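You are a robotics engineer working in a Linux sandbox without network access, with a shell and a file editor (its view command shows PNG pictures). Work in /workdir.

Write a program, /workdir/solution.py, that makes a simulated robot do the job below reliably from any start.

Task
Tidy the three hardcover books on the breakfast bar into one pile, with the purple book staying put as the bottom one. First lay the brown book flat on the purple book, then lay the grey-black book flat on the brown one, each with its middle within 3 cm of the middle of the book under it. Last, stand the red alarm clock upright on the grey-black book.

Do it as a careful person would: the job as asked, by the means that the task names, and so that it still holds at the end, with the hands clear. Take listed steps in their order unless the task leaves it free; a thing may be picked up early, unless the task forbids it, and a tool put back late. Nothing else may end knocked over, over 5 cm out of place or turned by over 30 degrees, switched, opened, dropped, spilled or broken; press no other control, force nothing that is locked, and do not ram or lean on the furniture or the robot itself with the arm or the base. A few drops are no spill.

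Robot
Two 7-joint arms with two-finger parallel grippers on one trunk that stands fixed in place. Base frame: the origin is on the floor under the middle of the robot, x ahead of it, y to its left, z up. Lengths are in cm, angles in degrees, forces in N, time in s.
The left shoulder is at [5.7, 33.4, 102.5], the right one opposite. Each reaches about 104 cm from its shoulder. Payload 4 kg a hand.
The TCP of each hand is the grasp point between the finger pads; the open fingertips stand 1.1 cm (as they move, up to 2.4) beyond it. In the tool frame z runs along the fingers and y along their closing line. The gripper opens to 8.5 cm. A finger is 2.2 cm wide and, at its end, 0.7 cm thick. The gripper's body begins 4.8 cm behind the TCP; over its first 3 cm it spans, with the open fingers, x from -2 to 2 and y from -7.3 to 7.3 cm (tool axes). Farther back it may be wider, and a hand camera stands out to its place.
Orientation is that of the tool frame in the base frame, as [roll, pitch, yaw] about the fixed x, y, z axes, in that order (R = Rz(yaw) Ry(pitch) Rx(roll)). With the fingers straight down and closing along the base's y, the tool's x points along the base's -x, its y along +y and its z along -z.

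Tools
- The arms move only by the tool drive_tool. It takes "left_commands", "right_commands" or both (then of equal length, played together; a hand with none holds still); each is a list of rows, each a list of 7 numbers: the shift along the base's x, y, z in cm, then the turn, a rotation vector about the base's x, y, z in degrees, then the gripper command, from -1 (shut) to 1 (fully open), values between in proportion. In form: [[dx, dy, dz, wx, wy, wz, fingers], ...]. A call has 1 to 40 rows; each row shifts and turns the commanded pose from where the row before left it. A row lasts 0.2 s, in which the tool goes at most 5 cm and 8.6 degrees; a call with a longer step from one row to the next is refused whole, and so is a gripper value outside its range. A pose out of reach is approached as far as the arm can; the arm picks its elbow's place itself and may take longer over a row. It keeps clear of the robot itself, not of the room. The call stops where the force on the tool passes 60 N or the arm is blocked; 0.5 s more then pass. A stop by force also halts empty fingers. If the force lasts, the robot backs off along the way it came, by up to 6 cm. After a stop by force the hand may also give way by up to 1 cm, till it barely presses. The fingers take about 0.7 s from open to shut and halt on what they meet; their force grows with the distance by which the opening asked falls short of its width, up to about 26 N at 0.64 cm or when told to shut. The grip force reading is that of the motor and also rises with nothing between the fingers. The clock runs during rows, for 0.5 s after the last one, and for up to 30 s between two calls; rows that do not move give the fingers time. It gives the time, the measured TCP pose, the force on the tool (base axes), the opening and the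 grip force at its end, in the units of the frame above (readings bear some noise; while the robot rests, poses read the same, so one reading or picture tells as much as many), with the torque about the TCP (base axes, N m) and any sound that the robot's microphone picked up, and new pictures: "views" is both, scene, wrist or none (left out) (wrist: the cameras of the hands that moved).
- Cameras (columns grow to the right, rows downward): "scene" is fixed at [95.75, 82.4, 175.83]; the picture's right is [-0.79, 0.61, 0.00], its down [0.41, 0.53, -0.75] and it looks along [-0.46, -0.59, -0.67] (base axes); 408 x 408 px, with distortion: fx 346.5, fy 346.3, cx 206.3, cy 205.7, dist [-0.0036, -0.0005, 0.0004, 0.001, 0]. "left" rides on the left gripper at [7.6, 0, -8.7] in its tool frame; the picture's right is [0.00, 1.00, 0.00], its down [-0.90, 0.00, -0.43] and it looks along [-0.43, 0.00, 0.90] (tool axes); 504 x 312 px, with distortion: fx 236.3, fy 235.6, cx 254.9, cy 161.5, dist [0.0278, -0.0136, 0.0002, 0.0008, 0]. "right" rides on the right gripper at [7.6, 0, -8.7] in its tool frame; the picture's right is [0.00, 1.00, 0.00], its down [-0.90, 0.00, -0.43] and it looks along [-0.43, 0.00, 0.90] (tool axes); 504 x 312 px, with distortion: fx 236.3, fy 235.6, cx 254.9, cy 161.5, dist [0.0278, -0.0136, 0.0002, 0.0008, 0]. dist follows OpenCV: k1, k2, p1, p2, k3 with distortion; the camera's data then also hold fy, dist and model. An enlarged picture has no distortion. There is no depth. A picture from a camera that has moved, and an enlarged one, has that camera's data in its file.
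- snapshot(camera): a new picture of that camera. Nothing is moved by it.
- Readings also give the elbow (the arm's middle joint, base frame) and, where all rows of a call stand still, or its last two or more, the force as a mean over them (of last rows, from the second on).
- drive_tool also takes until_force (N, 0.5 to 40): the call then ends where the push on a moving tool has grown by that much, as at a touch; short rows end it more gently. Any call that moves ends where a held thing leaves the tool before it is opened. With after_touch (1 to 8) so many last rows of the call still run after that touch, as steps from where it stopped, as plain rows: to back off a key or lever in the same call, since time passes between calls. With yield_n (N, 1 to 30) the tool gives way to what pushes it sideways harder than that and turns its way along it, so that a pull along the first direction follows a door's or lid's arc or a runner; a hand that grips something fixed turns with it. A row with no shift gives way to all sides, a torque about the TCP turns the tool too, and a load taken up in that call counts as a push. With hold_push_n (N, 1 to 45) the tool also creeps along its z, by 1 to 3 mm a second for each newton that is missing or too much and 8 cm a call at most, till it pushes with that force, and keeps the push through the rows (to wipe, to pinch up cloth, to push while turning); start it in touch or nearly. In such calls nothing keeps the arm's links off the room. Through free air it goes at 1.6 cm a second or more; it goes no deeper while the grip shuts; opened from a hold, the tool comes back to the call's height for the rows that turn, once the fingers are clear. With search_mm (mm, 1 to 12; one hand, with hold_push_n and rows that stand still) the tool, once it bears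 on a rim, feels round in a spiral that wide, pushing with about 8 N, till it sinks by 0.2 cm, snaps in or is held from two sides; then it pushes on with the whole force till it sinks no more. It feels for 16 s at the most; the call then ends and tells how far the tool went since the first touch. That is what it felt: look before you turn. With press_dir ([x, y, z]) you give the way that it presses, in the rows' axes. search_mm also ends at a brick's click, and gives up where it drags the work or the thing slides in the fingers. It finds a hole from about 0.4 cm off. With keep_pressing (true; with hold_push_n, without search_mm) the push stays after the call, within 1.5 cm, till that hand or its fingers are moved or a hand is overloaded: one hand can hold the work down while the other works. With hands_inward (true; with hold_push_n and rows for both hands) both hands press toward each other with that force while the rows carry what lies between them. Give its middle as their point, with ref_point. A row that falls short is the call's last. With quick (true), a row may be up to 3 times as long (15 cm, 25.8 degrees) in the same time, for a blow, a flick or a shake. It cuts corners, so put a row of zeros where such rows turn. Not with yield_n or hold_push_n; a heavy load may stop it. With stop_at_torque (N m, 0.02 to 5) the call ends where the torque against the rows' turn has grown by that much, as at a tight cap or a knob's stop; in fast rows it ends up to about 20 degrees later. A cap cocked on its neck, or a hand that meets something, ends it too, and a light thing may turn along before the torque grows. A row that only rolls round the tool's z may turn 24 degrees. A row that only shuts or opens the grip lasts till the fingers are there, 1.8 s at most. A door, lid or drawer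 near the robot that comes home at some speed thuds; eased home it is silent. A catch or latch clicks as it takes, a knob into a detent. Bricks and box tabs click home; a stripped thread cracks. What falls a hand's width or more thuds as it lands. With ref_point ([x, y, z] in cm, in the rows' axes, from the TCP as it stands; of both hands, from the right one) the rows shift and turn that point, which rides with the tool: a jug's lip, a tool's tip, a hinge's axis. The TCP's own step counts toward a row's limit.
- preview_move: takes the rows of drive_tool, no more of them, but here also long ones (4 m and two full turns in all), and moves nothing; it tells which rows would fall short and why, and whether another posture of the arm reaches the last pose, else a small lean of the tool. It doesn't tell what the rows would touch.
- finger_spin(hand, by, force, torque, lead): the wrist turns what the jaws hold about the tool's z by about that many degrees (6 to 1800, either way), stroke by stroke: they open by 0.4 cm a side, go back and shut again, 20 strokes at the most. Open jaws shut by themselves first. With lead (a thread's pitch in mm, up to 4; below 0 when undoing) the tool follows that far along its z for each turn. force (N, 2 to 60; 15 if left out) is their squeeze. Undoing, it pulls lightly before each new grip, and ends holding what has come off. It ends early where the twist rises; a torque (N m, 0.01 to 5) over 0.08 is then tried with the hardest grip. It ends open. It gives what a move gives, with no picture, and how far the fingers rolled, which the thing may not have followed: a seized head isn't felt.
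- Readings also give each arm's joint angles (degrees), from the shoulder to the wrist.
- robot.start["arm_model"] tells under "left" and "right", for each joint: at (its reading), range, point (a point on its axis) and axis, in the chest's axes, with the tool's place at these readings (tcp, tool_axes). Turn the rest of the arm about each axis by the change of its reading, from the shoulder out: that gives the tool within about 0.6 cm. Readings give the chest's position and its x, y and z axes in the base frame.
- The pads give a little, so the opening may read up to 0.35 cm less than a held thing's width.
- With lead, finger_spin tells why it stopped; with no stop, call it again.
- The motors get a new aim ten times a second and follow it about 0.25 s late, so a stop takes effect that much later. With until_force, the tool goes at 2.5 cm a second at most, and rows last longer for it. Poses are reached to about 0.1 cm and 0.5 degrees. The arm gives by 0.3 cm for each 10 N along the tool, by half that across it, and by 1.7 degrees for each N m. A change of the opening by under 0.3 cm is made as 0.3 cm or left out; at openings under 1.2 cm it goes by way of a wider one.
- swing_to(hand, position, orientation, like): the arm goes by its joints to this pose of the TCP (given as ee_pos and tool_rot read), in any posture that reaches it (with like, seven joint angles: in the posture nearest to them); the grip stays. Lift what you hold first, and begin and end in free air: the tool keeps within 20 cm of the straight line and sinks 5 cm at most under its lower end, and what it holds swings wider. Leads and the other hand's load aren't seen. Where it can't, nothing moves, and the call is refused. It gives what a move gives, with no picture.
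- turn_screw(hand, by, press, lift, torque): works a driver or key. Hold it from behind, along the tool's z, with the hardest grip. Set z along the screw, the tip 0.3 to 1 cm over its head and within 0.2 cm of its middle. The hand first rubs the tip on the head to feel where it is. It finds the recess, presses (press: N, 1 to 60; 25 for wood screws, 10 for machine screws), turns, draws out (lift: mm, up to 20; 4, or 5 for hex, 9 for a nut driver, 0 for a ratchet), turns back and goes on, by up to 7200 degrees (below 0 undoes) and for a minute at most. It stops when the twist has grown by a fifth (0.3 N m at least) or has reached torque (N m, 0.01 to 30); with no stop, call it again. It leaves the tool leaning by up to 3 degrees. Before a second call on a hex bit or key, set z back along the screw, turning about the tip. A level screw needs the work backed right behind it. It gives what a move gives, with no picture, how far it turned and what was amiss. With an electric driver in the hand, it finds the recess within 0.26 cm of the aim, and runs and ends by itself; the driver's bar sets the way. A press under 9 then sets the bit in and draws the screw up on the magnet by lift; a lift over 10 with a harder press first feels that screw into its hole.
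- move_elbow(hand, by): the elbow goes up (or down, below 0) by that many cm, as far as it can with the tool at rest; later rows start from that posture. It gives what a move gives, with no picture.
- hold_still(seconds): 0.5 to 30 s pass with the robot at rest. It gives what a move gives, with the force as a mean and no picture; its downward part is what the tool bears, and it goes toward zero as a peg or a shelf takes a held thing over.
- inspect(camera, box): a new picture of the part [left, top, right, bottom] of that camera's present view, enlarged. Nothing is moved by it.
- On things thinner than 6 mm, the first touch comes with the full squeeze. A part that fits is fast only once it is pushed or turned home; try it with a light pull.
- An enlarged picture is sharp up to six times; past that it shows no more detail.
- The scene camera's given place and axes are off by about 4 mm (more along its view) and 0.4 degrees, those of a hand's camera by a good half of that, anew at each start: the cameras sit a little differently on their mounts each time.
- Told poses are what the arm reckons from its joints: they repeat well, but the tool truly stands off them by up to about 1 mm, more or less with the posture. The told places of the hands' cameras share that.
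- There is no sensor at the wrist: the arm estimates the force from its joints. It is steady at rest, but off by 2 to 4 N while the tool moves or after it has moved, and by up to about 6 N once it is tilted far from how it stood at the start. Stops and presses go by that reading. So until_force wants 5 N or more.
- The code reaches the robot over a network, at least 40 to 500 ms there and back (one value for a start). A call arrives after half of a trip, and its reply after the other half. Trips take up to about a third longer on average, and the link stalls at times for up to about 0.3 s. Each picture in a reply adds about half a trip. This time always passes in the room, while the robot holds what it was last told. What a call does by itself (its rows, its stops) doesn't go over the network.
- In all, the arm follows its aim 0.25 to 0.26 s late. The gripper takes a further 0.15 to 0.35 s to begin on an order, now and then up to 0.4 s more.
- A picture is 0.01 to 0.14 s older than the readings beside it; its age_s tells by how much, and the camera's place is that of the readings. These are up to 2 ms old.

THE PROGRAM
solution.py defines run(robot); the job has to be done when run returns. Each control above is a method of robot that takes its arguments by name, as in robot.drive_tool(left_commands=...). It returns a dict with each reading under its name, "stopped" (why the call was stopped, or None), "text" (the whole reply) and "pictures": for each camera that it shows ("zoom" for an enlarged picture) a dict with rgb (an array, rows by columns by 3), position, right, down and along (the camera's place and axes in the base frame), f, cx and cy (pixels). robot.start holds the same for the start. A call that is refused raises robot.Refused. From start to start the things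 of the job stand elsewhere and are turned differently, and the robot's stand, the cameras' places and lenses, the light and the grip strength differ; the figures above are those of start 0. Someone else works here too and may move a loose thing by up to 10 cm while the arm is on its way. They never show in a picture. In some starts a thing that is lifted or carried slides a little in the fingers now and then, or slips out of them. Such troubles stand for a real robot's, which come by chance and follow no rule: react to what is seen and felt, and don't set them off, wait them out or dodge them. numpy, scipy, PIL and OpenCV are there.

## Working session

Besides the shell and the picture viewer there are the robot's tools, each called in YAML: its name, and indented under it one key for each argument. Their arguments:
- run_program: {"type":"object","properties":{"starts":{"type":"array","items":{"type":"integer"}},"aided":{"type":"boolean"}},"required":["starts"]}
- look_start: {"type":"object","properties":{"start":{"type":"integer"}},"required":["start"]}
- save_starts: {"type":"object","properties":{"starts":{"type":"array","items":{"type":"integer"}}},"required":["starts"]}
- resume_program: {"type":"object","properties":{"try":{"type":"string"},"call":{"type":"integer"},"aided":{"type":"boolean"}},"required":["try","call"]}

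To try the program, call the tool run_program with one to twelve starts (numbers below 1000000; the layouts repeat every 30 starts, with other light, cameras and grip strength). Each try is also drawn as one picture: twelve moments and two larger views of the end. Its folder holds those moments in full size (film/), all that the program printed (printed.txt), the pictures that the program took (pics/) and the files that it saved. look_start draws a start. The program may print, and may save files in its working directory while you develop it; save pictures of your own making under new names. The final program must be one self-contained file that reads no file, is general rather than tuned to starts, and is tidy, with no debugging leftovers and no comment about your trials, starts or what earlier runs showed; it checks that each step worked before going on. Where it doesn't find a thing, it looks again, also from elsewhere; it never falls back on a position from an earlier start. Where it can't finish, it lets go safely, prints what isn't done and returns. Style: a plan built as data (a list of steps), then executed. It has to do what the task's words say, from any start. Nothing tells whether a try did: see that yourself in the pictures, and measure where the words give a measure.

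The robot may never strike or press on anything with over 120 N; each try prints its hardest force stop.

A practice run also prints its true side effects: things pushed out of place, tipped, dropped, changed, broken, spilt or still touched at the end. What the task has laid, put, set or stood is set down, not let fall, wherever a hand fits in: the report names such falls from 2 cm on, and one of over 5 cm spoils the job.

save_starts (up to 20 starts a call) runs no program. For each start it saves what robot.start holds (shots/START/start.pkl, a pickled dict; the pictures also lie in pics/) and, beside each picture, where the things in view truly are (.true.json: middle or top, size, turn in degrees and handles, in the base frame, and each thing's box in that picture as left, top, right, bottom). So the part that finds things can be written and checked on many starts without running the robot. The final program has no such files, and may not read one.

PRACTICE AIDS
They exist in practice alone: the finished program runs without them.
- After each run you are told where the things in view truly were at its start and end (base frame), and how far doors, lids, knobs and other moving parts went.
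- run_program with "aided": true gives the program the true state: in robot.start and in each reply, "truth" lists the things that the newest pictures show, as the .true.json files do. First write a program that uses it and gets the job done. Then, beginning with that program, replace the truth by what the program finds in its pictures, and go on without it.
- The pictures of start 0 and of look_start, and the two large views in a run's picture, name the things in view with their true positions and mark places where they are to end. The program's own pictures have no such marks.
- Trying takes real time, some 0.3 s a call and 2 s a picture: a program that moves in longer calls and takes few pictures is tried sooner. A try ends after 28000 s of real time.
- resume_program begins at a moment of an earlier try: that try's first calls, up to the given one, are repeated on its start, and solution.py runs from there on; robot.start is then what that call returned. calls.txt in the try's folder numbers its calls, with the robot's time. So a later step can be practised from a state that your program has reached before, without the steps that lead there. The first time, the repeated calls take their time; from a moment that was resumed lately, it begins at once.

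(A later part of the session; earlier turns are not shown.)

```bash
cd /workdir; cat src/a_facts.py src/b_vision.py
```

```text
"""Pile up the three books on the breakfast bar and stand the alarm clock on top.

The books are wider than the jaws, so a level hand takes each by the spine where
it overhangs the bar, lays it on the pile with the lower finger still in front
of the book below, and two fingertips then push it home.  The other hand looks
on from above.  The clock is carried with one finger through its handle.  After
every step both hands look at the bar again, and the first step of the plan
that does not hold yet is done next.

Lengths are in cm and angles in degrees, in the robot's base frame.
"""
from dataclasses import dataclass, replace

import cv2
import numpy as np
from scipy.optimize import least_squares, minimize
from scipy.spatial.transform import Rotation

# ---------------------------------------------------------------- the things

BAR_TOP = 91.5
BOOK_SIZE = {                    # spine to fore-edge, along the spine, thickness
    "purple": (15.5, 22.8, 2.9),
    "brown": (15.0, 22.0, 3.4),
    "grey-black": (13.6, 20.0, 3.2),
}
CLOCK_RADIUS = 4.9
CLOCK_MIDDLE = 6.45              # height of the dial's middle over the feet
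CLOCK_HANDLE = 15.2              # height of the handle's crossbar
CLOCK_LEAN = 4.0                 # at rest it leans so far toward its dial
CLOCK_HEIGHT = 15.5
CLOCK_HALF = np.array([5.2, 3.2, CLOCK_HEIGHT / 2])
UP = np.array([0.0, 0.0, 1.0])


class Trouble(Exception):
    """A step did not go as meant."""


def heading(angle):
    """The level unit vector at this angle from the base's x."""
    return np.array([np.cos(np.radians(angle)), np.sin(np.radians(angle)), 0.0])


def wrap(angle, period=360.0):
    return (angle + period / 2) % period - period / 2


@dataclass
class Book:
    """A book; `top` is the middle of its upper cover, `yaw` points from spine to fore-edge."""
    name: str
    top: np.ndarray
    yaw: float = 0.0
    roll: float = 0.0
    pitch: float = 0.0

    @property
    def size(self):
        return np.array(BOOK_SIZE[self.name])

    @property
    def axes(self):
        return Rotation.from_euler("xyz", [self.roll, self.pitch, self.yaw], degrees=True).as_matrix()

    def at(self, points):
        """Points given in the book's own axes, from `top`, in the base frame."""
        return self.top + np.asarray(points, float) @ self.axes.T

    def corners(self, grow=0.0):
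        half = self.size / 2 + grow
        return self.at([[x * half[0], y * half[1], z] for z in (0, -self.size[2])
                        for x, y in ((-1, -1), (1, -1), (1, 1), (-1, 1))])

    def outline(self):
        """Points all round the upper cover."""
        corners = self.corners()[:4]
        return np.linspace(corners, np.roll(corners, 1, 0), 40).reshape(-1, 3)


@dataclass
class Clock:
    """The clock; `foot` lies under its middle, `yaw` runs along its dial, `match` tells how well it fits the views."""
    foot: np.ndarray
    yaw: float
    match: float = 0.0
    upright: bool = True

    @property
    def axes(self):
        return np.column_stack([heading(self.yaw), heading(self.yaw + 90), UP])

    @property
    def lean(self):
        """How far the clock's lean takes it sideways for each cm of height."""
        return np.sin(np.radians(CLOCK_LEAN)) * heading(self.yaw - 90)

    @property
    def handle(self):
        """The middle of the handle's crossbar."""
        return self.foot + CLOCK_HANDLE * UP + (CLOCK_HANDLE - CLOCK_MIDDLE) * self.lean

    def corners(self):
        return self.foot + np.array([[x * CLOCK_HALF[0], y * CLOCK_HALF[1], z] for x in (-1, 1) for y in (-1, 1)
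                                     for z in (0, CLOCK_HEIGHT - 2)]) @ self.axes.T

    def distance(self, points):
        """From the nearest of these points to the box round the clock; below 0 inside it."""
        beyond = np.abs((points - self.foot - CLOCK_HALF[2] * UP) @ self.axes) - CLOCK_HALF
        return (np.linalg.norm(np.maximum(beyond, 0), axis=-1) + np.minimum(beyond.max(-1), 0)).min()


@dataclass
class Edge:
    """The bar's front: a point of it and the direction that leads onto the bar."""
    point: np.ndarray
    yaw: float

    def inside(self, points):
        return (np.asarray(points) - self.point) @ heading(self.yaw)


# ---------------------------------------------------------------- seeing

CELL = 0.4                       # grain of the plan views


def white_balance(picture):
    """The gains that take a camera's colour cast out, from the open hand's own black linkage in its picture."""
    black = np.median(picture["rgb"][265:305, np.r_[75:125, 385:435]], (0, 1)) + 1.0
    return ((black.mean() / black) ** 0.75).astype(np.float32)


class View:
    """A hand's picture with its camera; `free` marks what the fingers, this far apart, leave in sight."""

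    def __init__(self, picture, gap, gains):
        self.rgb = picture["rgb"] * gains
        self.position = np.array(picture["position"], float)
        self.axes = np.array([picture["right"], picture["down"], picture["along"]], float)
        self.focal = np.array([picture["f"], picture.get("fy", picture["f"])], float)
        self.centre = np.array([picture["cx"], picture["cy"]], float)
        self.dist = picture.get("dist", np.zeros(5))
        rows, cols = np.indices(self.rgb.shape[:2])
        outward = np.abs(cols - self.centre[0]) / self.focal[0] - 0.033 * gap
        down = (rows - self.centre[1]) / self.focal[1]
        fingers = (outward > 0) & (down > 0.04 + 0.008 * gap) & (down > 0.6 * outward - 0.05)
        self.free = (~fingers).astype(np.uint8)

    def project(self, points):
        local = (np.asarray(points, float) - self.position) @ self.axes.T
        depth = np.maximum(local[..., 2], 1e-3)
        x, y = np.clip(local[..., 0] / depth, -1.6, 1.6), np.clip(local[..., 1] / depth, -1.6, 1.6)
        k1, k2, p1, p2, k3 = self.dist
        r2 = x * x + y * y
        radial = 1 + r2 * (k1 + r2 * (k2 + r2 * k3))
        bent = [x * radial + 2 * p1 * x * y + p2 * (r2 + 2 * x * x),
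                y * radial + 2 * p2 * x * y + p1 * (r2 + 2 * y * y)]
        return np.stack(bent, -1) * self.focal + self.centre

    def sample(self, points, hidden_by=()):
        """The colours at a level grid of points, and which of them can be seen past these boxes."""
        free, level = self.free.copy(), points[..., 2].min()
        for corners in hidden_by:
            if corners[:, 2].max() > level:
                standing_out = self.project(np.maximum(corners, [-np.inf, -np.inf, level]))
                cv2.fillConvexPoly(free, cv2.convexHull(standing_out.round().astype(np.int32)), 0)
        pixels = self.project(points).astype(np.float32)
        return (cv2.remap(self.rgb, pixels, None, cv2.INTER_LINEAR),
                cv2.remap(free, pixels, None, cv2.INTER_NEAREST) > 0)


def plan_grid(middle, reach, yaw=0.0, cell=CELL):
    """A level grid of points round `middle`; its rows advance along `yaw`."""
    along, across = (np.arange(-n, n + 1) * cell for n in np.round(np.divide(reach, cell)))
    return middle + along[:, None, None] * heading(yaw) + across[None, :, None] * heading(yaw + 90)


def hue_saturation(rgb):
    hsv = cv2.cvtColor(np.clip(rgb / 255, 0, 1).astype(np.float32), cv2.COLOR_RGB2HSV)
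    return wrap(hsv[..., 0]), hsv[..., 1], hsv[..., 2]


def roughness(rgb):
    """Mottling in a plan view: high on the granite, low on a cover or the floor."""
    grey = cv2.GaussianBlur(rgb.mean(-1), (0, 0), 0.6)
    detail = np.abs(grey - cv2.medianBlur(grey, 5))
    return cv2.blur(detail / (grey + 15), (3, 3))


def cover_colour(name, rgb):
    hue, saturation, value = hue_saturation(rgb)
    if name == "purple":
        return (hue > -115) & (hue < -50) & (saturation > 0.22) & (value > 0.15)
    if name == "brown":
        return (hue > 11) & (hue < 38) & (saturation > 0.38) & (value > 0.15)
    return saturation < 0.18


def cover_evidence(name, rgb):
    """Where a plan view looks like this book's cover."""
    return cover_colour(name, rgb) & (roughness(rgb) < {"purple": np.inf, "brown": 0.03, "grey-black": 0.016}[name])


def search_book(views, guess, reach, turn, hidden_by=(), edge=None):
    """The outline near `guess` that best holds the cover's colour, and the shares of it so coloured and in sight."""
    width, length, _ = guess.size
    inner = (int(round(length / CELL)) | 1, int(round(width / CELL)) | 1)
    outer = (inner[0] + 12, inner[1] + 12)
    best = (-np.inf, guess, 0.0, 0.0)
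    for swing in np.arange(-turn, turn + 1, 5):
        grid = plan_grid(guess.top, np.add(reach, (width / 2 + 3, length / 2 + 3)), guess.yaw + swing)
        on_bar = edge.inside(grid) > -1 if edge else np.ones(grid.shape[:2], bool)
        samples = [view.sample(grid, hidden_by) for view in views]
        seen = np.any([seen for _, seen in samples], 0) & on_bar
        cover = np.any([cover_evidence(guess.name, rgb) & seen for rgb, seen in samples], 0) & on_bar
        held, visible, around = (cv2.boxFilter(image.astype(np.float32), -1, box, normalize=False) / np.prod(inner)
                                 for image, box in ((cover, inner), (seen, inner), (cover, outer)))
        offset = grid - guess.top
        score = 2 * held - 0.8 * visible - (around - held) - 0.002 * np.linalg.norm(offset, axis=-1) - 0.0005 * abs(swing)
        score[(np.abs(offset[..., :2]) > np.add(reach, CELL)).any(-1) | ~on_bar] = -np.inf
        cell = np.unravel_index(score.argmax(), score.shape)
        if score[cell] > best[0]:
            best = (score[cell], replace(guess, top=grid[cell], yaw=guess.yaw + swing), held[cell], visible[cell])
    return best[1:]


def cover_border(view, book, hidden_by=()):
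    """Points where the cover ends at its fore-edge and its two ends: rays, and which side they belong to."""
    half = book.size / 2
    outward = np.arange(-1.7, 1.7, 0.05)
    rays, sides = [], []
    for axis, sign in ((0, 1), (1, 1), (1, -1)):
        along = np.arange(-half[1 - axis] + (0.8 if axis == 0 else 2.0), half[1 - axis] - 0.7, 0.6)
        local = np.zeros((len(along), len(outward), 3))
        local[..., axis] = sign * (half[axis] + outward)
        local[..., 1 - axis] = along[:, None]
        points = book.at(local)
        rgb, seen = view.sample(points, hidden_by)
        own = rgb[:, :12].mean(1, keepdims=True)
        change = np.linalg.norm(rgb - own, axis=-1) / (np.linalg.norm(own, axis=-1) + 40)
        slope = np.gradient(cv2.GaussianBlur(change, (7, 1), 0), axis=1)
        plain = cover_colour(book.name, own)[:, 0] & (change[:, :12].max(1) < 0.08)
        for k in np.flatnonzero(plain & (change.max(1) > 0.2)):
            first = np.argmax(change[k] > 0.16)
            if first > 12 and seen[k, :first + 6].all():
                rays.append(points[k, first - 3 + slope[k, first - 3:first + 6].argmax()] - view.position)
                sides.append((axis, sign))
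    return np.reshape(rays, (-1, 3)), np.reshape(sides, (-1, 2)).astype(int)


def fit_book(views, book, hidden_by=(), free=(3, 3, 0, 8, 0, 0)):
    """Draw the outline onto the cover's border.  `free` is the leeway in x, y, z, yaw, roll and pitch."""
    def posed(start, change):
        change = change * free
        return replace(start, top=start.top + change[:3], yaw=start.yaw + change[3],
                       roll=start.roll + change[4], pitch=start.pitch + change[5])

    def misses(change):
        trial = posed(book, change)
        found = [0.1 * change]
        for view, (rays, sides) in zip(views, borders):
            origin, rays = (view.position - trial.top) @ trial.axes, rays @ trial.axes
            hits = origin - rays * origin[2] / rays[:, 2:]
            found.append(hits[np.arange(len(hits)), sides[:, 0]] * sides[:, 1] - trial.size[sides[:, 0]] / 2)
        return np.concatenate(found)

    change = np.zeros(6)
    for _ in range(3):
        borders = [cover_border(view, posed(book, change), hidden_by) for view in views]
        change = least_squares(misses, change, loss="soft_l1", f_scale=0.1).x
    sides = np.concatenate([sides for _, sides in borders])
    close = np.abs(misses(change)[6:]) < 0.3
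    support = [int((close & (sides == side).all(1)).sum()) for side in ((0, 1), (1, 1), (1, -1))]
    return posed(book, change), support


def find_edge(views, near, books):
    """The line near this point where the light, smooth floor gives way to the dark granite, or None."""
    found = []
    for view in views:
        grid = plan_grid(np.array([near[0], view.position[1], BAR_TOP - 2]), (16, 42))
        rgb, seen = view.sample(grid, [book.corners(0.6) for book in books])
        light = np.log(cv2.blur(rgb.mean(-1), (5, 1)) + 10)
        stone = cv2.blur(np.minimum(roughness(rgb), 0.04), (5, 5))
        rows = np.arange(8, len(grid) - 8)
        step = (np.median([light[rows - k] for k in range(1, 6)], 0) - np.median([light[rows + k] for k in range(1, 6)], 0))
        likely = (step > 0.3) & (stone[rows + 5] > 0.025) & (stone[rows - 7] < 0.025)
        likely &= np.all([seen[rows + k] for k in range(-5, 6)], 0)
        fall = np.where(likely, light[rows - 1] - light[rows + 1], 0)
        for column in np.flatnonzero(fall.max(0) > 0.2)[::2]:
            row = rows[fall[:, column].argmax()]
            level = np.exp(light[row - 3:row + 4, column])
            drops = np.maximum(-np.diff(level), 0) ** 2
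            found.append(grid[row, column] + [CELL * drops @ np.arange(-2.5, 3) / drops.sum(), 0, 0])
    if len(found) < 20:
        return None
    x, y = np.array(found)[:, :2].T
    slopes = np.tan(np.radians(np.arange(-20, 20.1, 0.5)))
    offsets = x - slopes[:, None] * y
    agree = np.abs(offsets[:, :, None] - offsets[:, None, :]) < 0.4
    inliers = agree[np.unravel_index(agree.sum(2).argmax(), offsets.shape)]
    if inliers.sum() < 20 or np.ptp(y[inliers]) < 25:
        return None
    slope, offset = np.polyfit(y[inliers], x[inliers], 1)
    return Edge(np.array([offset, 0.0, BAR_TOP]), -np.degrees(np.arctan(slope)))


def redness(rgb):
    hue, saturation, value = hue_saturation(rgb)
    return (hue > -22) & (hue < 9) & (saturation > 0.5) & (value > 0.13)


def clock_parts():
    """The red case, the dial and the two bells as point clouds round the dial's middle: x along the dial, y back."""
    turn = np.linspace(0, 2 * np.pi, 28, endpoint=False)

    def rings(profile):
        return np.vstack([np.c_[r * np.cos(turn), np.full_like(turn, y), r * np.sin(turn)] for y, r in profile])

    case = rings([(-2.5, 4.55), (-2.0, CLOCK_RADIUS), (1.5, CLOCK_RADIUS), (2.2, 4.4), (2.7, 2.0)])
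    dial = rings([(-2.4, 3.9)])
    bell = rings([(5.4, 2.0), (6.1, 1.85), (6.7, 1.0)])[:, [0, 2, 1]] + [0, -0.3, 0]
    return case, dial, [Rotation.from_euler("y", lean, degrees=True).apply(bell) for lean in (-27, 27)]


CLOCK_CASE, CLOCK_DIAL, CLOCK_BELLS = clock_parts()


def clock_match(view, red, middle, axes):
    """Overlap, from 0 to 1, of the red in a view with that of a clock so placed."""
    def outline(points):
        pixels = view.project(middle + points @ axes.T) - corner
        return cv2.convexHull((pixels * 32 + 8).round().astype(np.int32))

    corner, wanted, free = red
    drawn = np.zeros_like(wanted)
    cv2.fillConvexPoly(drawn, outline(CLOCK_CASE), 1, shift=4)
    towards = (view.position - middle) @ axes
    hidden = [bell for bell in CLOCK_BELLS if bell.mean(0) @ towards > -0.3 * np.linalg.norm(towards) * 6]
    for part in hidden + [CLOCK_DIAL] * int(towards[1] < -2.5):
        cv2.fillConvexPoly(drawn, outline(part), 0, shift=4)
    drawn &= free
    return np.count_nonzero(drawn & wanted) / max(np.count_nonzero(drawn | wanted), 1)


def red_patch(view, middle):
    """The red round a point in a view, at twice the picture's grain: its corner, the red, and what isn't covered."""
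    centre = view.project(middle)
    radius = 11 * view.focal[0] / np.linalg.norm(middle - view.position)
    corner = centre - radius
    steps = np.arange(0, 2 * radius, 0.5, dtype=np.float32) - 0.25
    pixels = (np.stack(np.meshgrid(steps, steps), -1) + corner).astype(np.float32)
    free = cv2.remap(view.free, pixels, None, cv2.INTER_NEAREST)
    red = redness(cv2.remap(view.rgb, pixels, None, cv2.INTER_LINEAR)).astype(np.uint8) & free
    count, labels, stats, _ = cv2.connectedComponentsWithStats(cv2.morphologyEx(red, cv2.MORPH_OPEN, np.ones((3, 3))))
    areas = stats[1:, cv2.CC_STAT_AREA]
    return corner, np.isin(labels, 1 + np.flatnonzero(areas >= 0.35 * areas.max(initial=0))).astype(np.uint8), free


def spot_red(view, near, reach):
    """The middle of the largest red thing near a point, at that point's height, or None."""
    grid = plan_grid(near, reach)
    rgb, seen = view.sample(grid)
    red = (redness(rgb) & seen).astype(np.float32)
    area = cv2.boxFilter(red, -1, (27, 27), normalize=False) * CELL ** 2
    cell = np.unravel_index(area.argmax(), area.shape)
    if area[cell] < 15:
        return None
    return grid[(red > 0) & (np.linalg.norm(grid - grid[cell], axis=-1) < 7)].mean(0)


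def fit_clock(views, foot):
    """The clock near `foot`, standing or lying, that best explains the red in these views."""
    patches = [red_patch(view, foot + CLOCK_MIDDLE * UP) for view in views]

    def fit(tilt, height, turns):
        def mismatch(pose):
            middle = foot + [pose[0], pose[1], height]
            axes = Rotation.from_euler("xz", [tilt, pose[2] * 15], degrees=True).as_matrix()
            return 1 - np.mean([clock_match(view, red, middle, axes) for view, red in zip(views, patches)])

        def descend(start, step, calls):
            options = {"initial_simplex": np.vstack([start, start + step * np.eye(3)]), "maxfev": calls}
            return minimize(mismatch, start, method="Nelder-Mead", options=options)

        rough = sorted((descend(np.array([0.0, 0.0, turn / 15]), 1.0, 30) for turn in turns), key=lambda r: r.fun)
        best = min((descend(result.x, 0.4, 70) for result in rough[:3]), key=lambda r: r.fun)
        return Clock(foot + [best.x[0], best.x[1], 0], wrap(best.x[2] * 15), 1 - best.fun, tilt == 0)

    standing = fit(0, CLOCK_MIDDLE, range(0, 360, 30))
    if standing.match > 0.7:
        return standing
    lying = max((fit(tilt, 2.6, range(0, 360, 120)) for tilt in (-90, 90)), key=lambda clock: clock.match)
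    return lying if lying.match > standing.match + 0.1 else standing
```

```bash
cd /workdir; cat src/c_motion.py src/d_scene.py
```

```text
# ---------------------------------------------------------------- moving

SIDE = {"left": 1, "right": -1}
OTHER = {"left": "right", "right": "left"}
SHOULDER = np.array([5.7, 33.4, 102.5])
WRIST_BACK = 31.0                # from the TCP to the wrist's middle
EASY_REACH = (36.0, 64.0)        # from the shoulder to the wrist
LIFTING_REACH = 72.0             # from the shoulder to the hand's middle; farther out a book is too heavy
EASY_POSTURE = [20, 15, 0, 65, 10, 75, -18]      # elbow up, wrist unrolled
FULL_GAP = 8.5
FINGER_HALF = 1.1                # half a finger's width


@dataclass
class Pose:
    """A pose of the TCP."""
    point: np.ndarray
    axes: np.ndarray

    def shifted(self, by):
        return Pose(self.point + by, self.axes)

    def back(self, distance):
        return self.shifted(-distance * self.axes[:, 2])

    def at_height(self, z):
        return self.shifted((z - self.point[2]) * UP)

    def toward(self, other, share):
        shift, turn = difference(self, other)
        return Pose(self.point + share * shift, Rotation.from_rotvec(share * turn, degrees=True).as_matrix() @ self.axes)

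    @property
    def azimuth(self):
        return np.degrees(np.arctan2(self.axes[1, 2], self.axes[0, 2]))


def pointing(azimuth, dip, roll=0.0):
    """Tool axes with the fingers dipping this far below level; at roll 0 the camera is on top."""
    return Rotation.from_euler("ZYZ", [azimuth, 90 + dip, 180 + roll], degrees=True).as_matrix()


def tip_ahead(gap):
    """How far the fingertips stand beyond the TCP at this opening."""
    return np.interp(gap, [0, 3.4, 5.5, FULL_GAP], [2.4, 2.2, 1.9, 1.1])


def hand_points(pose, gap):
    """Points on the outside of a hand's fingers, their linkage and its camera."""
    rings = [(FINGER_HALF, gap / 2, tip_ahead(gap)), (FINGER_HALF, gap / 2 + 0.7, tip_ahead(gap)),
             (FINGER_HALF, gap / 2 + 1.3, -1.0), (1.5, gap / 2 + 3.0, -3.0), (2.0, 7.3, -6.0), (2.0, 3.5, -6.0)]
    local = [[a * x, b * y, z] for x, y, z in rings for a in (-1, 1) for b in (-1, 1)]
    local += [[x, y, z] for x in (5.6, 9.6) for y in (-2.3, 2.3) for z in (-7.0, -11.0)]
    return pose.point + np.array(local) @ pose.axes.T


def strain(hand, pose):
    """By how much a pose lies outside the arm's easy reach."""
    span = np.linalg.norm(pose.back(WRIST_BACK).point - SHOULDER * [1, SIDE[hand], 1])
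    return max(0.0, EASY_REACH[0] - span, span - EASY_REACH[1])


def overreach(hand, pose):
    """By how much a hand is too far out to lift a book."""
    return max(0.0, np.linalg.norm((pose.back(WRIST_BACK / 2).point - SHOULDER * [1, SIDE[hand], 1])[:2]) - LIFTING_REACH)


def difference(start, end):
    """The shift and the rotation vector from one pose to another."""
    return end.point - start.point, Rotation.from_matrix(end.axes @ start.axes.T).as_rotvec(degrees=True)


class Arms:
    """The two arms, driven from pose to pose."""

    def __init__(self, robot):
        self.robot = robot
        self.reading = robot.start
        self.aim = {hand: self.pose(hand) for hand in SIDE}
        self.opening = {hand: FULL_GAP for hand in SIDE}
        self.gains = {}

    def pose(self, hand):
        axes = Rotation.from_euler("xyz", self.reading[hand + "_tool_rot"], degrees=True).as_matrix()
        return Pose(np.array(self.reading[hand + "_ee_pos"], float), axes)

    def gap(self, hand):
        return self.reading[hand + "_finger_gap"]

    def view(self, hand):
        picture = self.robot.snapshot(camera=hand)["pictures"][hand]
        return View(picture, self.gap(hand), self.gains.setdefault(hand, white_balance(picture)))

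    def outlines(self, hand):
        """The corners of boxes round a hand, its wrist and its forearm."""
        pose, cube = self.pose(hand), np.array(list(np.ndindex(2, 2, 2))) * 11.0 - 5.5
        palm, wrist = pose.back(12).point, pose.back(WRIST_BACK).point
        return [np.vstack([hand_points(pose, self.gap(hand)), palm + cube]), np.vstack([palm + cube, wrist + cube]),
                np.vstack([wrist + cube, self.reading[hand + "_elbow"] + cube])]

    def play(self, steps, **options):
        """Play each hand's rows together, in as many calls as they need."""
        count = max(map(len, steps.values()))
        rows = {hand: [[*map(float, step), float(2 * self.opening[hand] / FULL_GAP - 1)]
                       for step in own + [np.zeros(6)] * (count - len(own))] for hand, own in steps.items()}
        for first in range(0, count, 40):
            self.reading = self.robot.drive_tool(
                **{hand + "_commands": own[first:first + 40] for hand, own in rows.items()}, **options)
            if self.reading["stopped"]:
                return

    def is_at(self, hand, pose):
        shift, turn = map(np.linalg.norm, difference(self.pose(hand), pose))
        return shift < 0.8 and turn < 4 and not self.reading["stopped"]

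    def follow(self, paths, step=4.0, **options):
        """Take each hand through its poses; tell whether all arrived without a stop."""
        steps = {}
        for hand, path in paths.items():
            steps[hand] = []
            for start, end in zip([self.aim[hand], *path], path):
                shift, turn = difference(start, end)
                count = int(max(np.linalg.norm(shift) / step, np.linalg.norm(turn) / min(8.0, 3 * step))) + 1
                steps[hand] += [np.r_[shift, turn] / count] * count
        self.play(steps, **options)
        if not self.reading["stopped"] and not all(self.is_at(hand, path[-1]) for hand, path in paths.items()):
            self.play({hand: [np.zeros(6)] * 8 for hand in paths})
        for hand, path in paths.items():
            self.aim[hand] = path[-1] if self.is_at(hand, path[-1]) else self.pose(hand)
        return all(self.aim[hand] is path[-1] for hand, path in paths.items())

    def move(self, hand, *path, step=4.0):
        """Go from pose to pose; where the arm falls behind with nothing in its way, go on more slowly."""
        for pose in path:
            if self.follow({hand: [pose]}, step):
                continue
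            lagged = "blocked" in (self.reading["stopped"] or "") and np.linalg.norm(self.reading[hand + "_ft_force"]) < 14
            if not (lagged and self.follow({hand: [pose]}, step / 3)):
                raise Trouble(f"the {hand} hand did not get where it was sent")

    def feel(self, hand, pose, force, step=0.5):
        """Go slowly to a pose or to the first touch; tell whether the way was free."""
        start = self.aim[hand]
        if self.follow({hand: [pose]}, step, until_force=force):
            return True
        if "row's line" in (self.reading["stopped"] or ""):
            way = pose.point - start.point
            self.aim[hand] = start.toward(pose, (self.pose(hand).point - start.point) @ way / (way @ way))
        return False

    def set_down(self, hand, depth, force):
        """Lower what a hand holds, by `depth` at most, to a touch that it can't get past; tell whether there is one."""
        lowest = self.aim[hand].shifted(-depth * UP)
        while not self.feel(hand, lowest, force, 0.3):
            touch = self.aim[hand]
            self.feel(hand, touch.shifted(-0.7 * UP), force, 0.3)
            if self.pose(hand).point[2] > touch.point[2] - 0.4:
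                self.follow({hand: [touch]})
                return True
        return False

    def open_to(self, hand, gap):
        if gap != self.opening[hand]:
            self.opening[hand] = gap
            self.play({hand: [np.zeros(6)] * 4})

    def swing(self, hand, pose):
        """Go by the joints to a pose in free air, into the posture that leaves every joint room."""
        angles = Rotation.from_matrix(pose.axes).as_euler("xyz", degrees=True)
        try:
            self.reading = self.robot.swing_to(hand=hand, position=pose.point.tolist(), orientation=angles.tolist(),
                                               like=EASY_POSTURE)
        except self.robot.Refused:
            return False
        self.aim[hand] = self.pose(hand)
        return True

    def is_at_ease(self, hand):
        return bool((np.abs(np.subtract(self.reading[hand + "_joint angles"], EASY_POSTURE)) < [35, 30, 25, 45, 45, 45, 45]).all())

    def unroll(self, hand):
        """Bring the camera to the front by half a roll away from the wrist's limit."""
        model, pose = self.robot.start["arm_model"][hand], self.aim[hand]
        sense = np.sign(np.dot(model["axis"][6], model["tool_axes"][2]) * self.reading[hand + "_joint angles"][6])
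        rolls = Rotation.from_euler("z", [[-90 * sense], [-180 * sense]], degrees=True).as_matrix()
        self.follow({hand: [Pose(pose.point, pose.axes @ roll) for roll in rolls]})

    def take_posts(self, posts):
        """Bring both hands, open, to poses over the bar's front, each arm in its easy posture."""
        refuges = {hand: pose.shifted([-12, 8 * SIDE[hand], 3]) for hand, pose in posts.items()}
        for hand in posts:
            self.aim[hand] = self.pose(hand)
            if self.aim[hand].axes[0, 0] < -0.5 and not self.swing(hand, refuges[hand]):
                self.unroll(hand)
        self.opening = {hand: FULL_GAP for hand in SIDE}
        self.follow({hand: [pose] for hand, pose in posts.items()})
        for hand, pose in posts.items():
            if not (self.aim[hand] is pose and self.is_at_ease(hand)):
                self.follow({hand: [refuges[hand]]})
                self.swing(hand, refuges[hand])
                self.follow({hand: [pose]})


# ---------------------------------------------------------------- keeping track

PILE = ("purple", "brown", "grey-black")
BAR_AREA = (np.array([72.0, 0.0, BAR_TOP]), (26, 52))     # middle and reach of a search of the whole bar
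LOOKOUT_HEIGHT = 124.0


def lookout(hand, x, y, dip=60.0):
    """The pose from which a hand's camera looks down on the bar's front at this place."""
    return Pose(np.array([x - 3.0, y, LOOKOUT_HEIGHT]), pointing(0, dip))


def over(point, book, margin=0.0):
    """Whether a point lies above a book's cover."""
    return bool((np.abs((point - book.top) @ book.axes)[:2] < book.size[:2] / 2 - margin).all())


def track_book(views, guess, reach=(14, 14), turn=30, hidden_by=(), edge=None):
    """The book as these views show it, at a guess or near it, or None."""
    found, held, visible = search_book(views, guess, reach, turn, hidden_by, edge)
    starts = [guess, found] if held > max(0.1, 0.5 * visible) else [guess]
    book, support = max((fit_book(views, start, hidden_by) for start in starts), key=lambda fit: sum(fit[1]))
    return book if support[0] >= 10 and max(support[1:]) >= 6 else None


class Scene:
    """Where the things were last seen."""

    def __init__(self, arms):
        self.arms = arms
        self.books = {}
        self.edge = None
        self.clock = None

    def post(self, hand, aside=20.0):
        """A hand's lookout beside the pile."""
        pile = self.books["purple"].top
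        front = pile[0] - self.edge.inside(pile) if self.edge else pile[0] - 5
        return lookout(hand, front, pile[1] + SIDE[hand] * aside)

    def side_post(self, hand):
        """A lookout that leaves the pile to the other hand and leans to keep it in sight."""
        post = self.post(hand, 30.0)
        return Pose(post.point, Rotation.from_euler("x", -20 * SIDE[hand], degrees=True).as_matrix() @ post.axes)

    def views_from(self, poses):
        self.arms.take_posts(poses)
        return [self.arms.view(hand) for hand in poses]

    def first_look(self):
        """Find the purple book, and from there the bar's edge."""
        middle, reach = BAR_AREA
        guess = Book("purple", middle + BOOK_SIZE["purple"][2] * UP)
        for x, aside in ((57, 22), (50, 28), (66, 18)):
            views = self.views_from({hand: lookout(hand, x, SIDE[hand] * aside, 52) for hand in SIDE})
            purple = track_book(views, guess, reach)
            if purple:
                self.books["purple"] = purple
                break
        else:
            raise Trouble("the purple book is not to be seen")
        for aside, nearer in ((20, 0), (26, 6), (16, -4)):
            views = self.views_from({hand: self.post(hand, aside).shifted([-nearer, 0, 0]) for hand in SIDE})
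            self.edge = find_edge(views, purple.top - [12, 0, 0], [purple])
            if self.edge:
                return
        raise Trouble("the bar's edge is not to be seen")

    def level_under(self, name, point):
        """The height of what lies under a point, of the bar and the books that come before this one."""
        before = PILE[:PILE.index(name)] if name in PILE else PILE
        return max([BAR_TOP] + [self.books[other].top[2] for other in before
                                if other in self.books and over(point, self.books[other])])

    def covers(self, name):
        """The outlines of the things that may hide this book."""
        shapes = [self.books[other].corners(0.3) for other in PILE[PILE.index(name) + 1:] if other in self.books]
        return shapes + ([self.clock.corners()] if self.clock else [])

    def is_covered(self, name):
        return name in self.books and any(over(self.books[other].top, self.books[name])
                                          for other in PILE[PILE.index(name) + 1:] if other in self.books)

    def settled(self, book):
        """A book lowered or raised onto what lies under its middle."""
        return replace(book, top=np.r_[book.top[:2], self.level_under(book.name, book.top) + book.size[2]])

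    def update_book(self, views, name, anywhere=False, behind=()):
        """Find a book again, near its last place or else anywhere; tell whether it is accounted for."""
        hidden_by, last = [*self.covers(name), *behind], name in self.books and self.settled(self.books[name])
        book = last and track_book(views, last, hidden_by=hidden_by, edge=self.edge)
        if self.is_covered(name):
            if not book and anywhere:
                found, held, visible = search_book(views, last, (12, 12), 20, hidden_by)
                _, held_before, visible_before = search_book(views, last, (0, 0), 0, hidden_by)
                book = visible_before - held_before > visible - held + 0.15 and found
            book = book if book and np.linalg.norm(book.top - last.top) > 1.5 else last
        elif anywhere and not book:
            middle, reach = BAR_AREA
            book = track_book(views, Book(name, middle + BOOK_SIZE[name][2] * UP, self.edge.yaw), reach, 90, hidden_by, self.edge)
        if book and abs(self.settled(book).top[2] - book.top[2]) > 0.3:
            book = track_book(views, self.settled(book), (7, 7), 10, hidden_by, self.edge)
        if book:
            self.books[name] = book
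        return bool(book)

    def update_clock(self, views, reach=14):
        """Find the clock again; tell whether it was seen."""
        searches = [(self.clock.foot, (reach, reach))] if self.clock else []
        for foot, span in searches + [(BAR_AREA[0] + [10, 0, 0], BAR_AREA[1])]:
            spots = [spot_red(view, foot + CLOCK_MIDDLE * UP, span) for view in views]
            sights = [(view, spot) for view, spot in zip(views, spots) if spot is not None]
            if sights:
                spot = np.mean([spot for _, spot in sights], 0)
                spot[2] = self.level_under("clock", spot)
                clock = fit_clock([view for view, _ in sights], spot)
                if clock.match > 0.4:
                    self.clock = clock
                    return True
        return False

    def survey(self):
        """Take both hands to their lookouts and find everything, from other places too if need be."""
        if self.edge is None:
            self.first_look()
        for aside, dip in ((20, 60), (30, 45), (17, 70)):
            views = self.views_from({hand: replace(self.post(hand, aside), axes=pointing(0, dip)) for hand in SIDE})
            missing = [] if self.update_clock(views) else ["alarm clock"]
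            missing += [name + " book" for name in reversed(PILE) if not self.update_book(views, name, anywhere=True)]
            if not missing:
                return
        raise Trouble("not to be seen: " + ", ".join(missing))
```

```bash
cd /workdir; cat src/e_skills.py
```

```text
# ---------------------------------------------------------------- handling the books

CLEARANCE = 0.55                 # kept between the lower fingertip and what it passes
OVERHANG = 4.0                   # of the spine beyond the bar, for a full grip
FULL_DEPTH = 3.4                 # how far the fingers then reach onto the covers
LEAST_DEPTH = 0.7
LINKAGE_DROP = 7.3               # how far the lower finger's linkage hangs under a level hand
LINKAGE_BACK = 3.3               # and how far behind the fingertip it begins
HOVER = 2.0                      # between a carried book and the pile
PUSH, DRAW = 1, -1
STROKES = [(FULL_GAP, aside) for aside in (0, -2, 2, -4, 4)] + [(0.0, aside) for aside in (0, -3, 3, -6, 6, -8.5, 8.5)]


def spine_grip(hand, book, edge, skew):
    """The level pose that takes the spine with the lower fingertip clear of the bar, and the grip's depth."""
    width, _, thickness = book.size
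    azimuth = book.yaw + skew
    spine = book.at([-width / 2, 0, -thickness / 2])
    room = -edge.inside(spine) - CLEARANCE - FINGER_HALF * abs(np.sin(np.radians(azimuth - edge.yaw)))
    depth = min(room, FULL_DEPTH)
    tip = spine + depth / 2 * (heading(book.yaw) + heading(azimuth))
    return Pose(tip, pointing(azimuth, 0, 90 * SIDE[hand])).back(tip_ahead(thickness)), depth


def laying_pose(grip, book, base, edge, turn=0.0):
    """The hand's pose that lays a held book on another, as far on as the lower finger and its linkage allow."""
    spin = Rotation.from_euler("z", wrap(base.yaw + turn - book.yaw), degrees=True).as_matrix()
    centred = Pose(base.top + spin @ (grip.point - book.top), spin @ grip.axes).at_height(base.top[2] + book.size[2] / 2)
    tip = centred.back(-tip_ahead(book.size[2])).point
    short = ((tip - base.top) @ heading(base.yaw) + base.size[0] / 2 + CLEARANCE
             + FINGER_HALF * abs(np.sin(np.radians(centred.azimuth - base.yaw))))
    if tip[2] - LINKAGE_DROP < BAR_TOP:
        short = max(short, min(edge.inside(tip) - LINKAGE_BACK, base.size[0] / 2 - 1.3))
    return centred.shifted(-short * heading(base.yaw))


def way_to_pile(book, base, edge):
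    """The shift along the bar's edge that brings a book next to the pile without touching it."""
    along = heading(edge.yaw + 90)
    along *= np.sign((base.top - book.top) @ along)
    return max(0.0, (base.corners() @ along).min() - (book.corners() @ along).max() - 1.5) * along


def lifting_pose(hand, grip, book, base, edge):
    """Where a gripped book is lifted: where it lies or, if it is too heavy there, up to 4 cm nearer to the pile."""
    way = way_to_pile(book, base, edge)
    return grip.shifted(way * min(1.0, min(1.4 * overreach(hand, grip), 4.0) / max(np.linalg.norm(way), 0.1)))


def choose_grip(hand, book, base, edge):
    """The effort and the skew to the book of the grip that reaches both the book and the pile most easily."""
    def effort(skew):
        grip, _ = spine_grip(hand, book, edge, skew)
        return (2 * strain(hand, grip) + 2 * overreach(hand, lifting_pose(hand, grip, book, base, edge))
                + strain(hand, laying_pose(grip, book, base, edge)) + 0.2 * abs(skew))

    return min((effort(skew), skew) for skew in range(-30, 31, 5))


def choose_stroke(scene, book, shift):
    """Hand, opening and poses of the easiest stroke that pushes a book or draws it, clear of the clock."""
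    way = shift / np.linalg.norm(shift)
    across = np.cross(UP, way)
    half, breadth = book.size[[0, 1] if abs(way @ heading(book.yaw)) > 0.7 else [1, 0]] / 2
    outline = book.outline() - book.top
    height = max(other.top[2] for other in scene.books.values()) + 6

    def stroke(sense, dip, gap, aside):
        axes = pointing(np.degrees(np.arctan2(sense * way[1], sense * way[0])), dip)
        corner = tip_ahead(gap) * axes[:, 2] + sense * FINGER_HALF * axes[:, 0]
        contact = 1.2 * UP if sense == PUSH else 1.7 * (UP + way / np.tan(np.radians(dip)))
        middle = Pose(book.top + aside * across - contact - corner, axes)
        start = middle.shifted(((outline[np.abs(outline @ across - aside) < gap / 2 + 1.5] @ way).min() - 1.3) * way)
        above = start.at_height(height)
        return above.back(10).shifted([-8 * abs(way[1]), 0, 0]), above, start, middle.shifted(shift - half * way)

    def room(*manner):
        return min(scene.clock.distance(hand_points(pose, manner[2])) for pose in stroke(*manner))

    def cost(choice):
        hand, (sense, dip, gap, aside) = choice
        poses = stroke(sense, dip, gap, aside)
        stretch = max(strain(hand, pose) for pose in poses)
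        own_side = SIDE[hand] * (poses[2].back(WRIST_BACK).point[1] - scene.books["purple"].top[1] / 2)
        return (0.3 * stretch + 3 * max(0.0, stretch - 7) - 0.05 * min(own_side, 30)
                + 0.03 * abs(dip - (50 if sense == PUSH else 70)) + (sense == DRAW)
                + 5 * abs(aside) / breadth + 3 * (gap == 0) + 15 * max(0.0, 1.2 - room(sense, dip, gap, aside)))

    manners = [(sense, dip, gap, aside) for sense in (PUSH, DRAW) if sense * way @ heading(scene.edge.yaw) > -0.5
               for dip in range(40 if sense == PUSH else 55, 71, 5)
               for gap, aside in STROKES if abs(aside) + gap / 2 < breadth - 0.5]
    hand, manner = min(((hand, manner) for hand in SIDE for manner in manners), key=cost)
    if room(*manner) < 0:
        raise Trouble(f"the clock is in the way of the {book.name} book")
    return hand, manner[2], stroke(*manner)


def slide_book(scene, name, shift):
    """Slide a book with the fingertips."""
    arms = scene.arms
    hand, gap, (near, above, start, end) = choose_stroke(scene, scene.books[name], shift)
    arms.move(OTHER[hand], scene.side_post(OTHER[hand]))
    arms.opening[hand] = gap
    arms.move(hand, near, above)
    if arms.feel(hand, start, 6):
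        arms.feel(hand, end, 18)
    clear = arms.aim[hand].shifted(-0.7 * shift / np.linalg.norm(shift))
    arms.move(hand, clear, clear.at_height(above.point[2]))


def holds_book(arms, hand, name):
    return abs(arms.gap(hand) - BOOK_SIZE[name][2]) < 0.5


def take_book(scene, hand, name, skew):
    """Close a level hand on the spine, after drawing the book out far enough for a full grip."""
    arms, thickness = scene.arms, BOOK_SIZE[name][2]
    grip, _ = spine_grip(hand, scene.books[name], scene.edge, skew)
    arms.opening[hand] = thickness + 2.4
    arms.move(hand, grip.back(8))
    for _ in range(7):
        if not scene.update_book([arms.view(OTHER[hand])], name):
            raise Trouble(f"the {name} book is no longer where it was")
        book = scene.books[name]
        grip, depth = spine_grip(hand, book, scene.edge, skew)
        if depth < LEAST_DEPTH or strain(hand, grip) > 3:
            raise Trouble(f"the {name} book has been moved")
        to_go = grip.point - arms.aim[hand].point
        if np.linalg.norm(np.cross(to_go, grip.axes[:, 2])) > 1.5:
            arms.move(hand, arms.aim[hand].back(3), grip.back(8))
            continue
        if np.linalg.norm(to_go) > 4.5:
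            arms.move(hand, grip.back(4))
            continue
        if not arms.feel(hand, grip, 7):
            arms.move(hand, arms.aim[hand].back(CLEARANCE))
        arms.open_to(hand, 0)
        if not holds_book(arms, hand, name):
            raise Trouble(f"the fingers missed the {name} book")
        lacking = OVERHANG + scene.edge.inside(book.at([-book.size[0] / 2, 0, 0]))
        if lacking < 0.7 and np.linalg.norm(arms.aim[hand].point - grip.point) < 1.3:
            return
        arms.move(hand, arms.aim[hand].shifted(-lacking * heading(scene.edge.yaw) + 0.15 * UP), step=0.7)
        arms.open_to(hand, thickness + 2.4)
    raise Trouble(f"no full grip on the {name} book")


def carry(scene, hand, name, *path):
    """Move the level hand that holds a book, and the book's reckoned place with it; tell whether the grip holds."""
    arms, book = scene.arms, scene.books[name]
    start, end = arms.aim[hand], path[-1]
    arms.move(hand, *path, step=1.5)
    scene.books[name] = replace(book, top=end.point + end.axes @ start.axes.T @ (book.top - start.point),
                                yaw=book.yaw + end.azimuth - start.azimuth)
    return holds_book(arms, hand, name)


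def aim_book(scene, hand, name, under):
    """See how a book sits in the hand and where the pile is; give the hand's pose over the pile."""
    grip, view = scene.arms.aim[hand], scene.arms.view(OTHER[hand])
    book = scene.books[name] = track_book([view], scene.books[name], (4, 5), 20) or scene.books[name]
    scene.update_book([view], under)
    choices = {turn: laying_pose(grip, book, scene.books[under], scene.edge, turn) for turn in range(-30, 31, 5)}
    return choices[min(choices, key=lambda turn: strain(hand, choices[turn]) + 0.25 * abs(turn))].shifted(HOVER * UP)


def bring_book(scene, hand, name, under):
    """Lift a held book and carry it along the bar's edge, then inward, till it hovers over the other."""
    slipped = Trouble(f"the {name} book has slipped in the fingers")
    length, thickness = BOOK_SIZE[name][1:]
    grip = scene.arms.aim[hand]
    nearer = lifting_pose(hand, grip, scene.books[name], scene.books[under], scene.edge)
    lifted = nearer.at_height(scene.books[under].top[2] + thickness / 2 + HOVER)
    dragged = [grip.shifted(0.8 * UP), nearer.shifted(1.5 * UP)] if overreach(hand, grip) else []
    if not carry(scene, hand, name, *dragged, lifted):
        raise slipped
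    hover, inward = aim_book(scene, hand, name, under), heading(scene.edge.yaw)
    to_go = (hover.point - lifted.point) @ inward
    entry = lifted.shifted(min(to_go + 1.5, 0) * inward)
    abreast = hover.shifted(min(-to_go, 1.5) * inward)
    overlapping = entry.toward(abreast, 1 - (length - 2) / max(np.linalg.norm(abreast.point - entry.point), length - 2))
    if not carry(scene, hand, name, entry, overlapping):
        carry(scene, hand, name, entry, lifted)
        raise slipped
    path = [abreast, hover]
    for _ in range(4):
        if not carry(scene, hand, name, *path):
            raise slipped
        path = [aim_book(scene, hand, name, under)]
        if np.linalg.norm(path[0].point - scene.arms.aim[hand].point) < 0.8:
            return
    raise Trouble(f"the {name} book does not come to rest over the {under} book")


def lay_book(scene, name, under):
    """Carry a book by its spine onto another, or first slide it to where a hand can take it."""
    arms, book, base, edge = scene.arms, scene.books[name], scene.books[under], scene.edge
    hand = "right" if book.top[1] > base.top[1] else "left"      # the nearer arm has no room for a level hand
    effort, skew = choose_grip(hand, book, base, edge)
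    if spine_grip(hand, book, edge, skew)[1] < LEAST_DEPTH + 0.1 or abs(book.yaw - edge.yaw) > 20:
        lacking = OVERHANG - 1.0 + edge.inside(book.top) - book.size[0] / 2
        return slide_book(scene, name, -np.copysign(max(abs(lacking), 0.5), lacking) * heading(edge.yaw))
    way = way_to_pile(book, base, edge)
    if effort > 6.0 and np.linalg.norm(way) > 4:
        return slide_book(scene, name, way * (1 - 1.0 / np.linalg.norm(way)))

    arms.move(OTHER[hand], scene.post(OTHER[hand], 0.6 * SIDE[hand] * (base.top - book.top)[1]))
    take_book(scene, hand, name, skew)
    bring_book(scene, hand, name, under)
    if not arms.set_down(hand, HOVER + 0.7, 8):
        raise Trouble(f"nothing bears the {name} book")
    arms.open_to(hand, book.size[2] + 2.0)
    arms.move(hand, arms.aim[hand].back(6), step=2.0)


def book_offset(scene, name, under):
    """From a book's middle to that of the book under it, level."""
    return (scene.books[under].top - scene.books[name].top) * [1, 1, 0]


def book_is_on(scene, name, under):
    return over(scene.books[name].top, scene.books[under])


def book_is_centred(scene, name, under):
    """A book that is still free is centred closely; one that bears a load is left if it is well within the 3 cm."""
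    loaded = scene.is_covered(name) or over(scene.clock.foot, scene.books[name])
    return np.linalg.norm(book_offset(scene, name, under)) < (2.4 if loaded else 1.4)


def centre_book(scene, name, under):
    """Slide a book over the one under it, along whichever side it is farther off; one that overhangs it goes first."""
    if scene.is_covered(name) and not book_is_centred(scene, PILE[-1], name):
        name, under = PILE[-1], name
    offset, yaw = book_offset(scene, name, under), scene.books[under].yaw
    way = max((heading(yaw), heading(yaw + 90)), key=lambda way: abs(offset @ way))
    slide_book(scene, name, (offset @ way) * way)


# ---------------------------------------------------------------- handling the clock

HOOK_DIP = 18.0
HOOK_GAP = 1.8
HOOK_DEPTH = 1.7                 # how far the lower finger reaches through the handle


def hook_pose(hand, handle, azimuth):
    """The pose with the lower finger through the clock's handle and the upper one over it."""
    axes = pointing(azimuth, HOOK_DIP, 90 * SIDE[hand])
    return Pose(handle + 0.1 * UP, axes).back(tip_ahead(HOOK_GAP) - HOOK_DEPTH)


def pinch_pose(handle, azimuth, dip):
    """The pose with a finger before and a finger behind the clock's handle."""
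    return Pose(handle - 0.4 * UP, pointing(azimuth, dip)).back(0.4)


def outward_turn(hand, azimuth):
    """By how much a hand points to its own side, which brings its wrist toward the other arm."""
    return max(0.0, SIDE[hand] * azimuth - 20)


def hook_choices(clock):
    """Cost, hand and azimuth of each way to put a finger squarely enough through the handle."""
    return [(strain(hand, hook_pose(hand, clock.handle + 5 * UP, azimuth)) + 0.08 * abs(askew)
             + 0.01 * abs(azimuth) + 0.1 * outward_turn(hand, azimuth), hand, azimuth)
            for hand in SIDE for side in (-90, 90) for askew in range(-20, 21, 5)
            for azimuth in [wrap(clock.yaw + side + askew)] if abs(azimuth) < 110]


def see_clock_still(scene, views):
    """Find the clock more exactly with the newest view added; that view has to show it where it stood."""
    before = scene.clock
    if not scene.update_clock(views[-1:]) or np.linalg.norm(scene.clock.foot - before.foot) > 1.5:
        raise Trouble("the clock has been moved")
    if len(views) > 1:
        scene.update_clock(views)


def take_handle(arms, hand, pose):
    arms.move(hand, pose, step=1.0)
    arms.open_to(hand, 0)
    if not holds_handle(arms, hand):
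        raise Trouble("the fingers missed the clock's handle")


def holds_handle(arms, hand):
    return 0.12 < arms.gap(hand) < 0.9


def turn_clock(scene, under):
    """Pinch the handle and turn the clock where it stands, so that a finger can go through the handle."""
    arms, clock = scene.arms, scene.clock
    if not clock.upright:
        raise Trouble("the clock has fallen over")

    def cost(choice):
        hand, start, end, dip = choice
        return (sum(strain(hand, pinch_pose(clock.handle, azimuth, dip)) + 0.1 * outward_turn(hand, azimuth)
                    for azimuth in (start, end))
                + 0.04 * abs(wrap(start - clock.yaw, 180)) + 0.01 * abs(end - start) + 0.03 * abs(dip - 50) + 2 * ease[end])

    azimuths = range(-70, 71, 10)
    ease = {end: min(hook_choices(replace(clock, yaw=end)))[0] for end in azimuths}
    hand, start, end, dip = min(((hand, start, end, dip) for hand in SIDE for start in azimuths for end in azimuths
                                 for dip in (20, 30, 40, 50) if abs(wrap(start - clock.yaw, 180)) < 50), key=cost)
    arms.move(OTHER[hand], scene.side_post(OTHER[hand]))
    for standoff in (14, 6):
        arms.move(hand, pinch_pose(scene.clock.handle, start, dip).back(standoff))
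        see_clock_still(scene, [arms.view(hand)])
    handle = scene.clock.handle
    take_handle(arms, hand, pinch_pose(handle, start, dip))
    turn = [pinch_pose(handle + 0.5 * UP, azimuth, dip) for azimuth in np.linspace(start, end, 8)]
    if not arms.follow({hand: turn + [pinch_pose(handle, end, dip)]}, 2.0):
        raise Trouble("the clock was not turned all the way")
    arms.open_to(hand, FULL_GAP)
    arms.move(hand, arms.aim[hand].back(8), step=2.0)


def hook_clock(scene, hand, azimuth):
    """Come up to the clock, looking again on the way, put a finger through its handle and shut the hand."""
    arms = scene.arms
    arms.move(hand, pinch_pose(scene.clock.handle, azimuth, 40).back(14))
    views = [arms.view(hand)]
    see_clock_still(scene, views)
    _, _, azimuth = min(choice for choice in hook_choices(scene.clock) if choice[1] == hand)
    arms.opening[hand] = HOOK_GAP
    for standoff in (12, 4):
        arms.move(hand, hook_pose(hand, scene.clock.handle, azimuth).back(standoff))
        views.append(arms.view(hand))
        see_clock_still(scene, views)
    hook = hook_pose(hand, scene.clock.handle, azimuth)
    arms.move(hand, hook.back(3.5))
    take_handle(arms, hand, hook)


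def unhook_clock(scene, hand):
    """Open the hand and draw it out of the handle; if the clock comes along, put it back and try a flatter way."""
    arms, rest, stood = scene.arms, scene.arms.aim[hand], scene.clock
    arms.open_to(hand, HOOK_GAP)
    for flatter in (0.3, 1.6, 2.2):
        arms.move(hand, rest.back(4.5).shifted(-flatter * UP), step=0.7)
        if scene.update_clock([arms.view(hand)]) and np.linalg.norm(scene.clock.foot - stood.foot) < 2.2:
            return
        scene.clock = stood
        arms.move(hand, rest, step=0.7)
    raise Trouble("the clock does not come off the finger")


def stand_clock(scene, under):
    """Carry the clock onto the top book with a finger through its handle."""
    arms = scene.arms
    _, hand, azimuth = min(hook_choices(scene.clock))
    arms.move(OTHER[hand], scene.side_post(OTHER[hand]))
    hook_clock(scene, hand, azimuth)

    hook, goal = arms.aim[hand], scene.books[under].top
    turned = min(range(-70, 71, 5), key=lambda end: strain(hand, hook_pose(hand, goal + CLOCK_HANDLE * UP, end))
                 + 0.1 * outward_turn(hand, end) + 0.02 * abs(end - hook.azimuth))
    stood = Clock(goal, scene.clock.yaw + turned - hook.azimuth)
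    rocking = CLOCK_HANDLE * stood.lean - 0.15 * UP       # it hangs plumb, and takes up its lean once it bears
    above = hook_pose(hand, stood.handle - rocking + 1.3 * UP, turned)
    lifted = hook.at_height(above.point[2])
    arms.move(hand, lifted, above, step=1.5)
    if not holds_handle(arms, hand):
        raise Trouble("the clock has slipped from the fingers")
    taken, scene.clock = scene.clock, stood
    scene.update_book([arms.view(OTHER[hand])], under, behind=arms.outlines(hand))
    if np.linalg.norm(scene.books[under].top - goal) > 2.0 or not arms.set_down(hand, 2.4, 5):
        scene.clock = taken
        arms.move(hand, above, lifted, step=1.5)
        raise Trouble(f"the {under} book is not under the clock")
    arms.move(hand, arms.aim[hand].shifted(rocking), step=0.4)
    unhook_clock(scene, hand)


def clock_is_on(scene, under):
    return scene.clock.upright and over(scene.clock.foot, scene.books[under], 3.0)


def clock_is_ready(scene, under):
    return clock_is_on(scene, under) or scene.clock.upright and min(hook_choices(scene.clock))[0] < 3.0


def stand_back(scene):
    """Set down whatever is held, let go, and draw both hands back to where they are free."""
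    arms = scene.arms
    for hand in SIDE:
        if arms.opening[hand] == 0 and arms.gap(hand) > 0.12:
            arms.set_down(hand, 12, 7)
            arms.open_to(hand, arms.gap(hand) + 1.5)
        pose = arms.aim[hand]
        if abs(pose.axes[2, 2]) < 0.2:
            if arms.follow({hand: [pose.back(max(scene.edge.inside(pose.point) + 10.5, 0))]}, 2.0):
                arms.follow({hand: [scene.post(hand)]})
        elif pose.point[2] < LOOKOUT_HEIGHT - 1:
            arms.follow({hand: [pose.back(8), pose.back(8).shifted(3 * UP)]}, 2.0)
```

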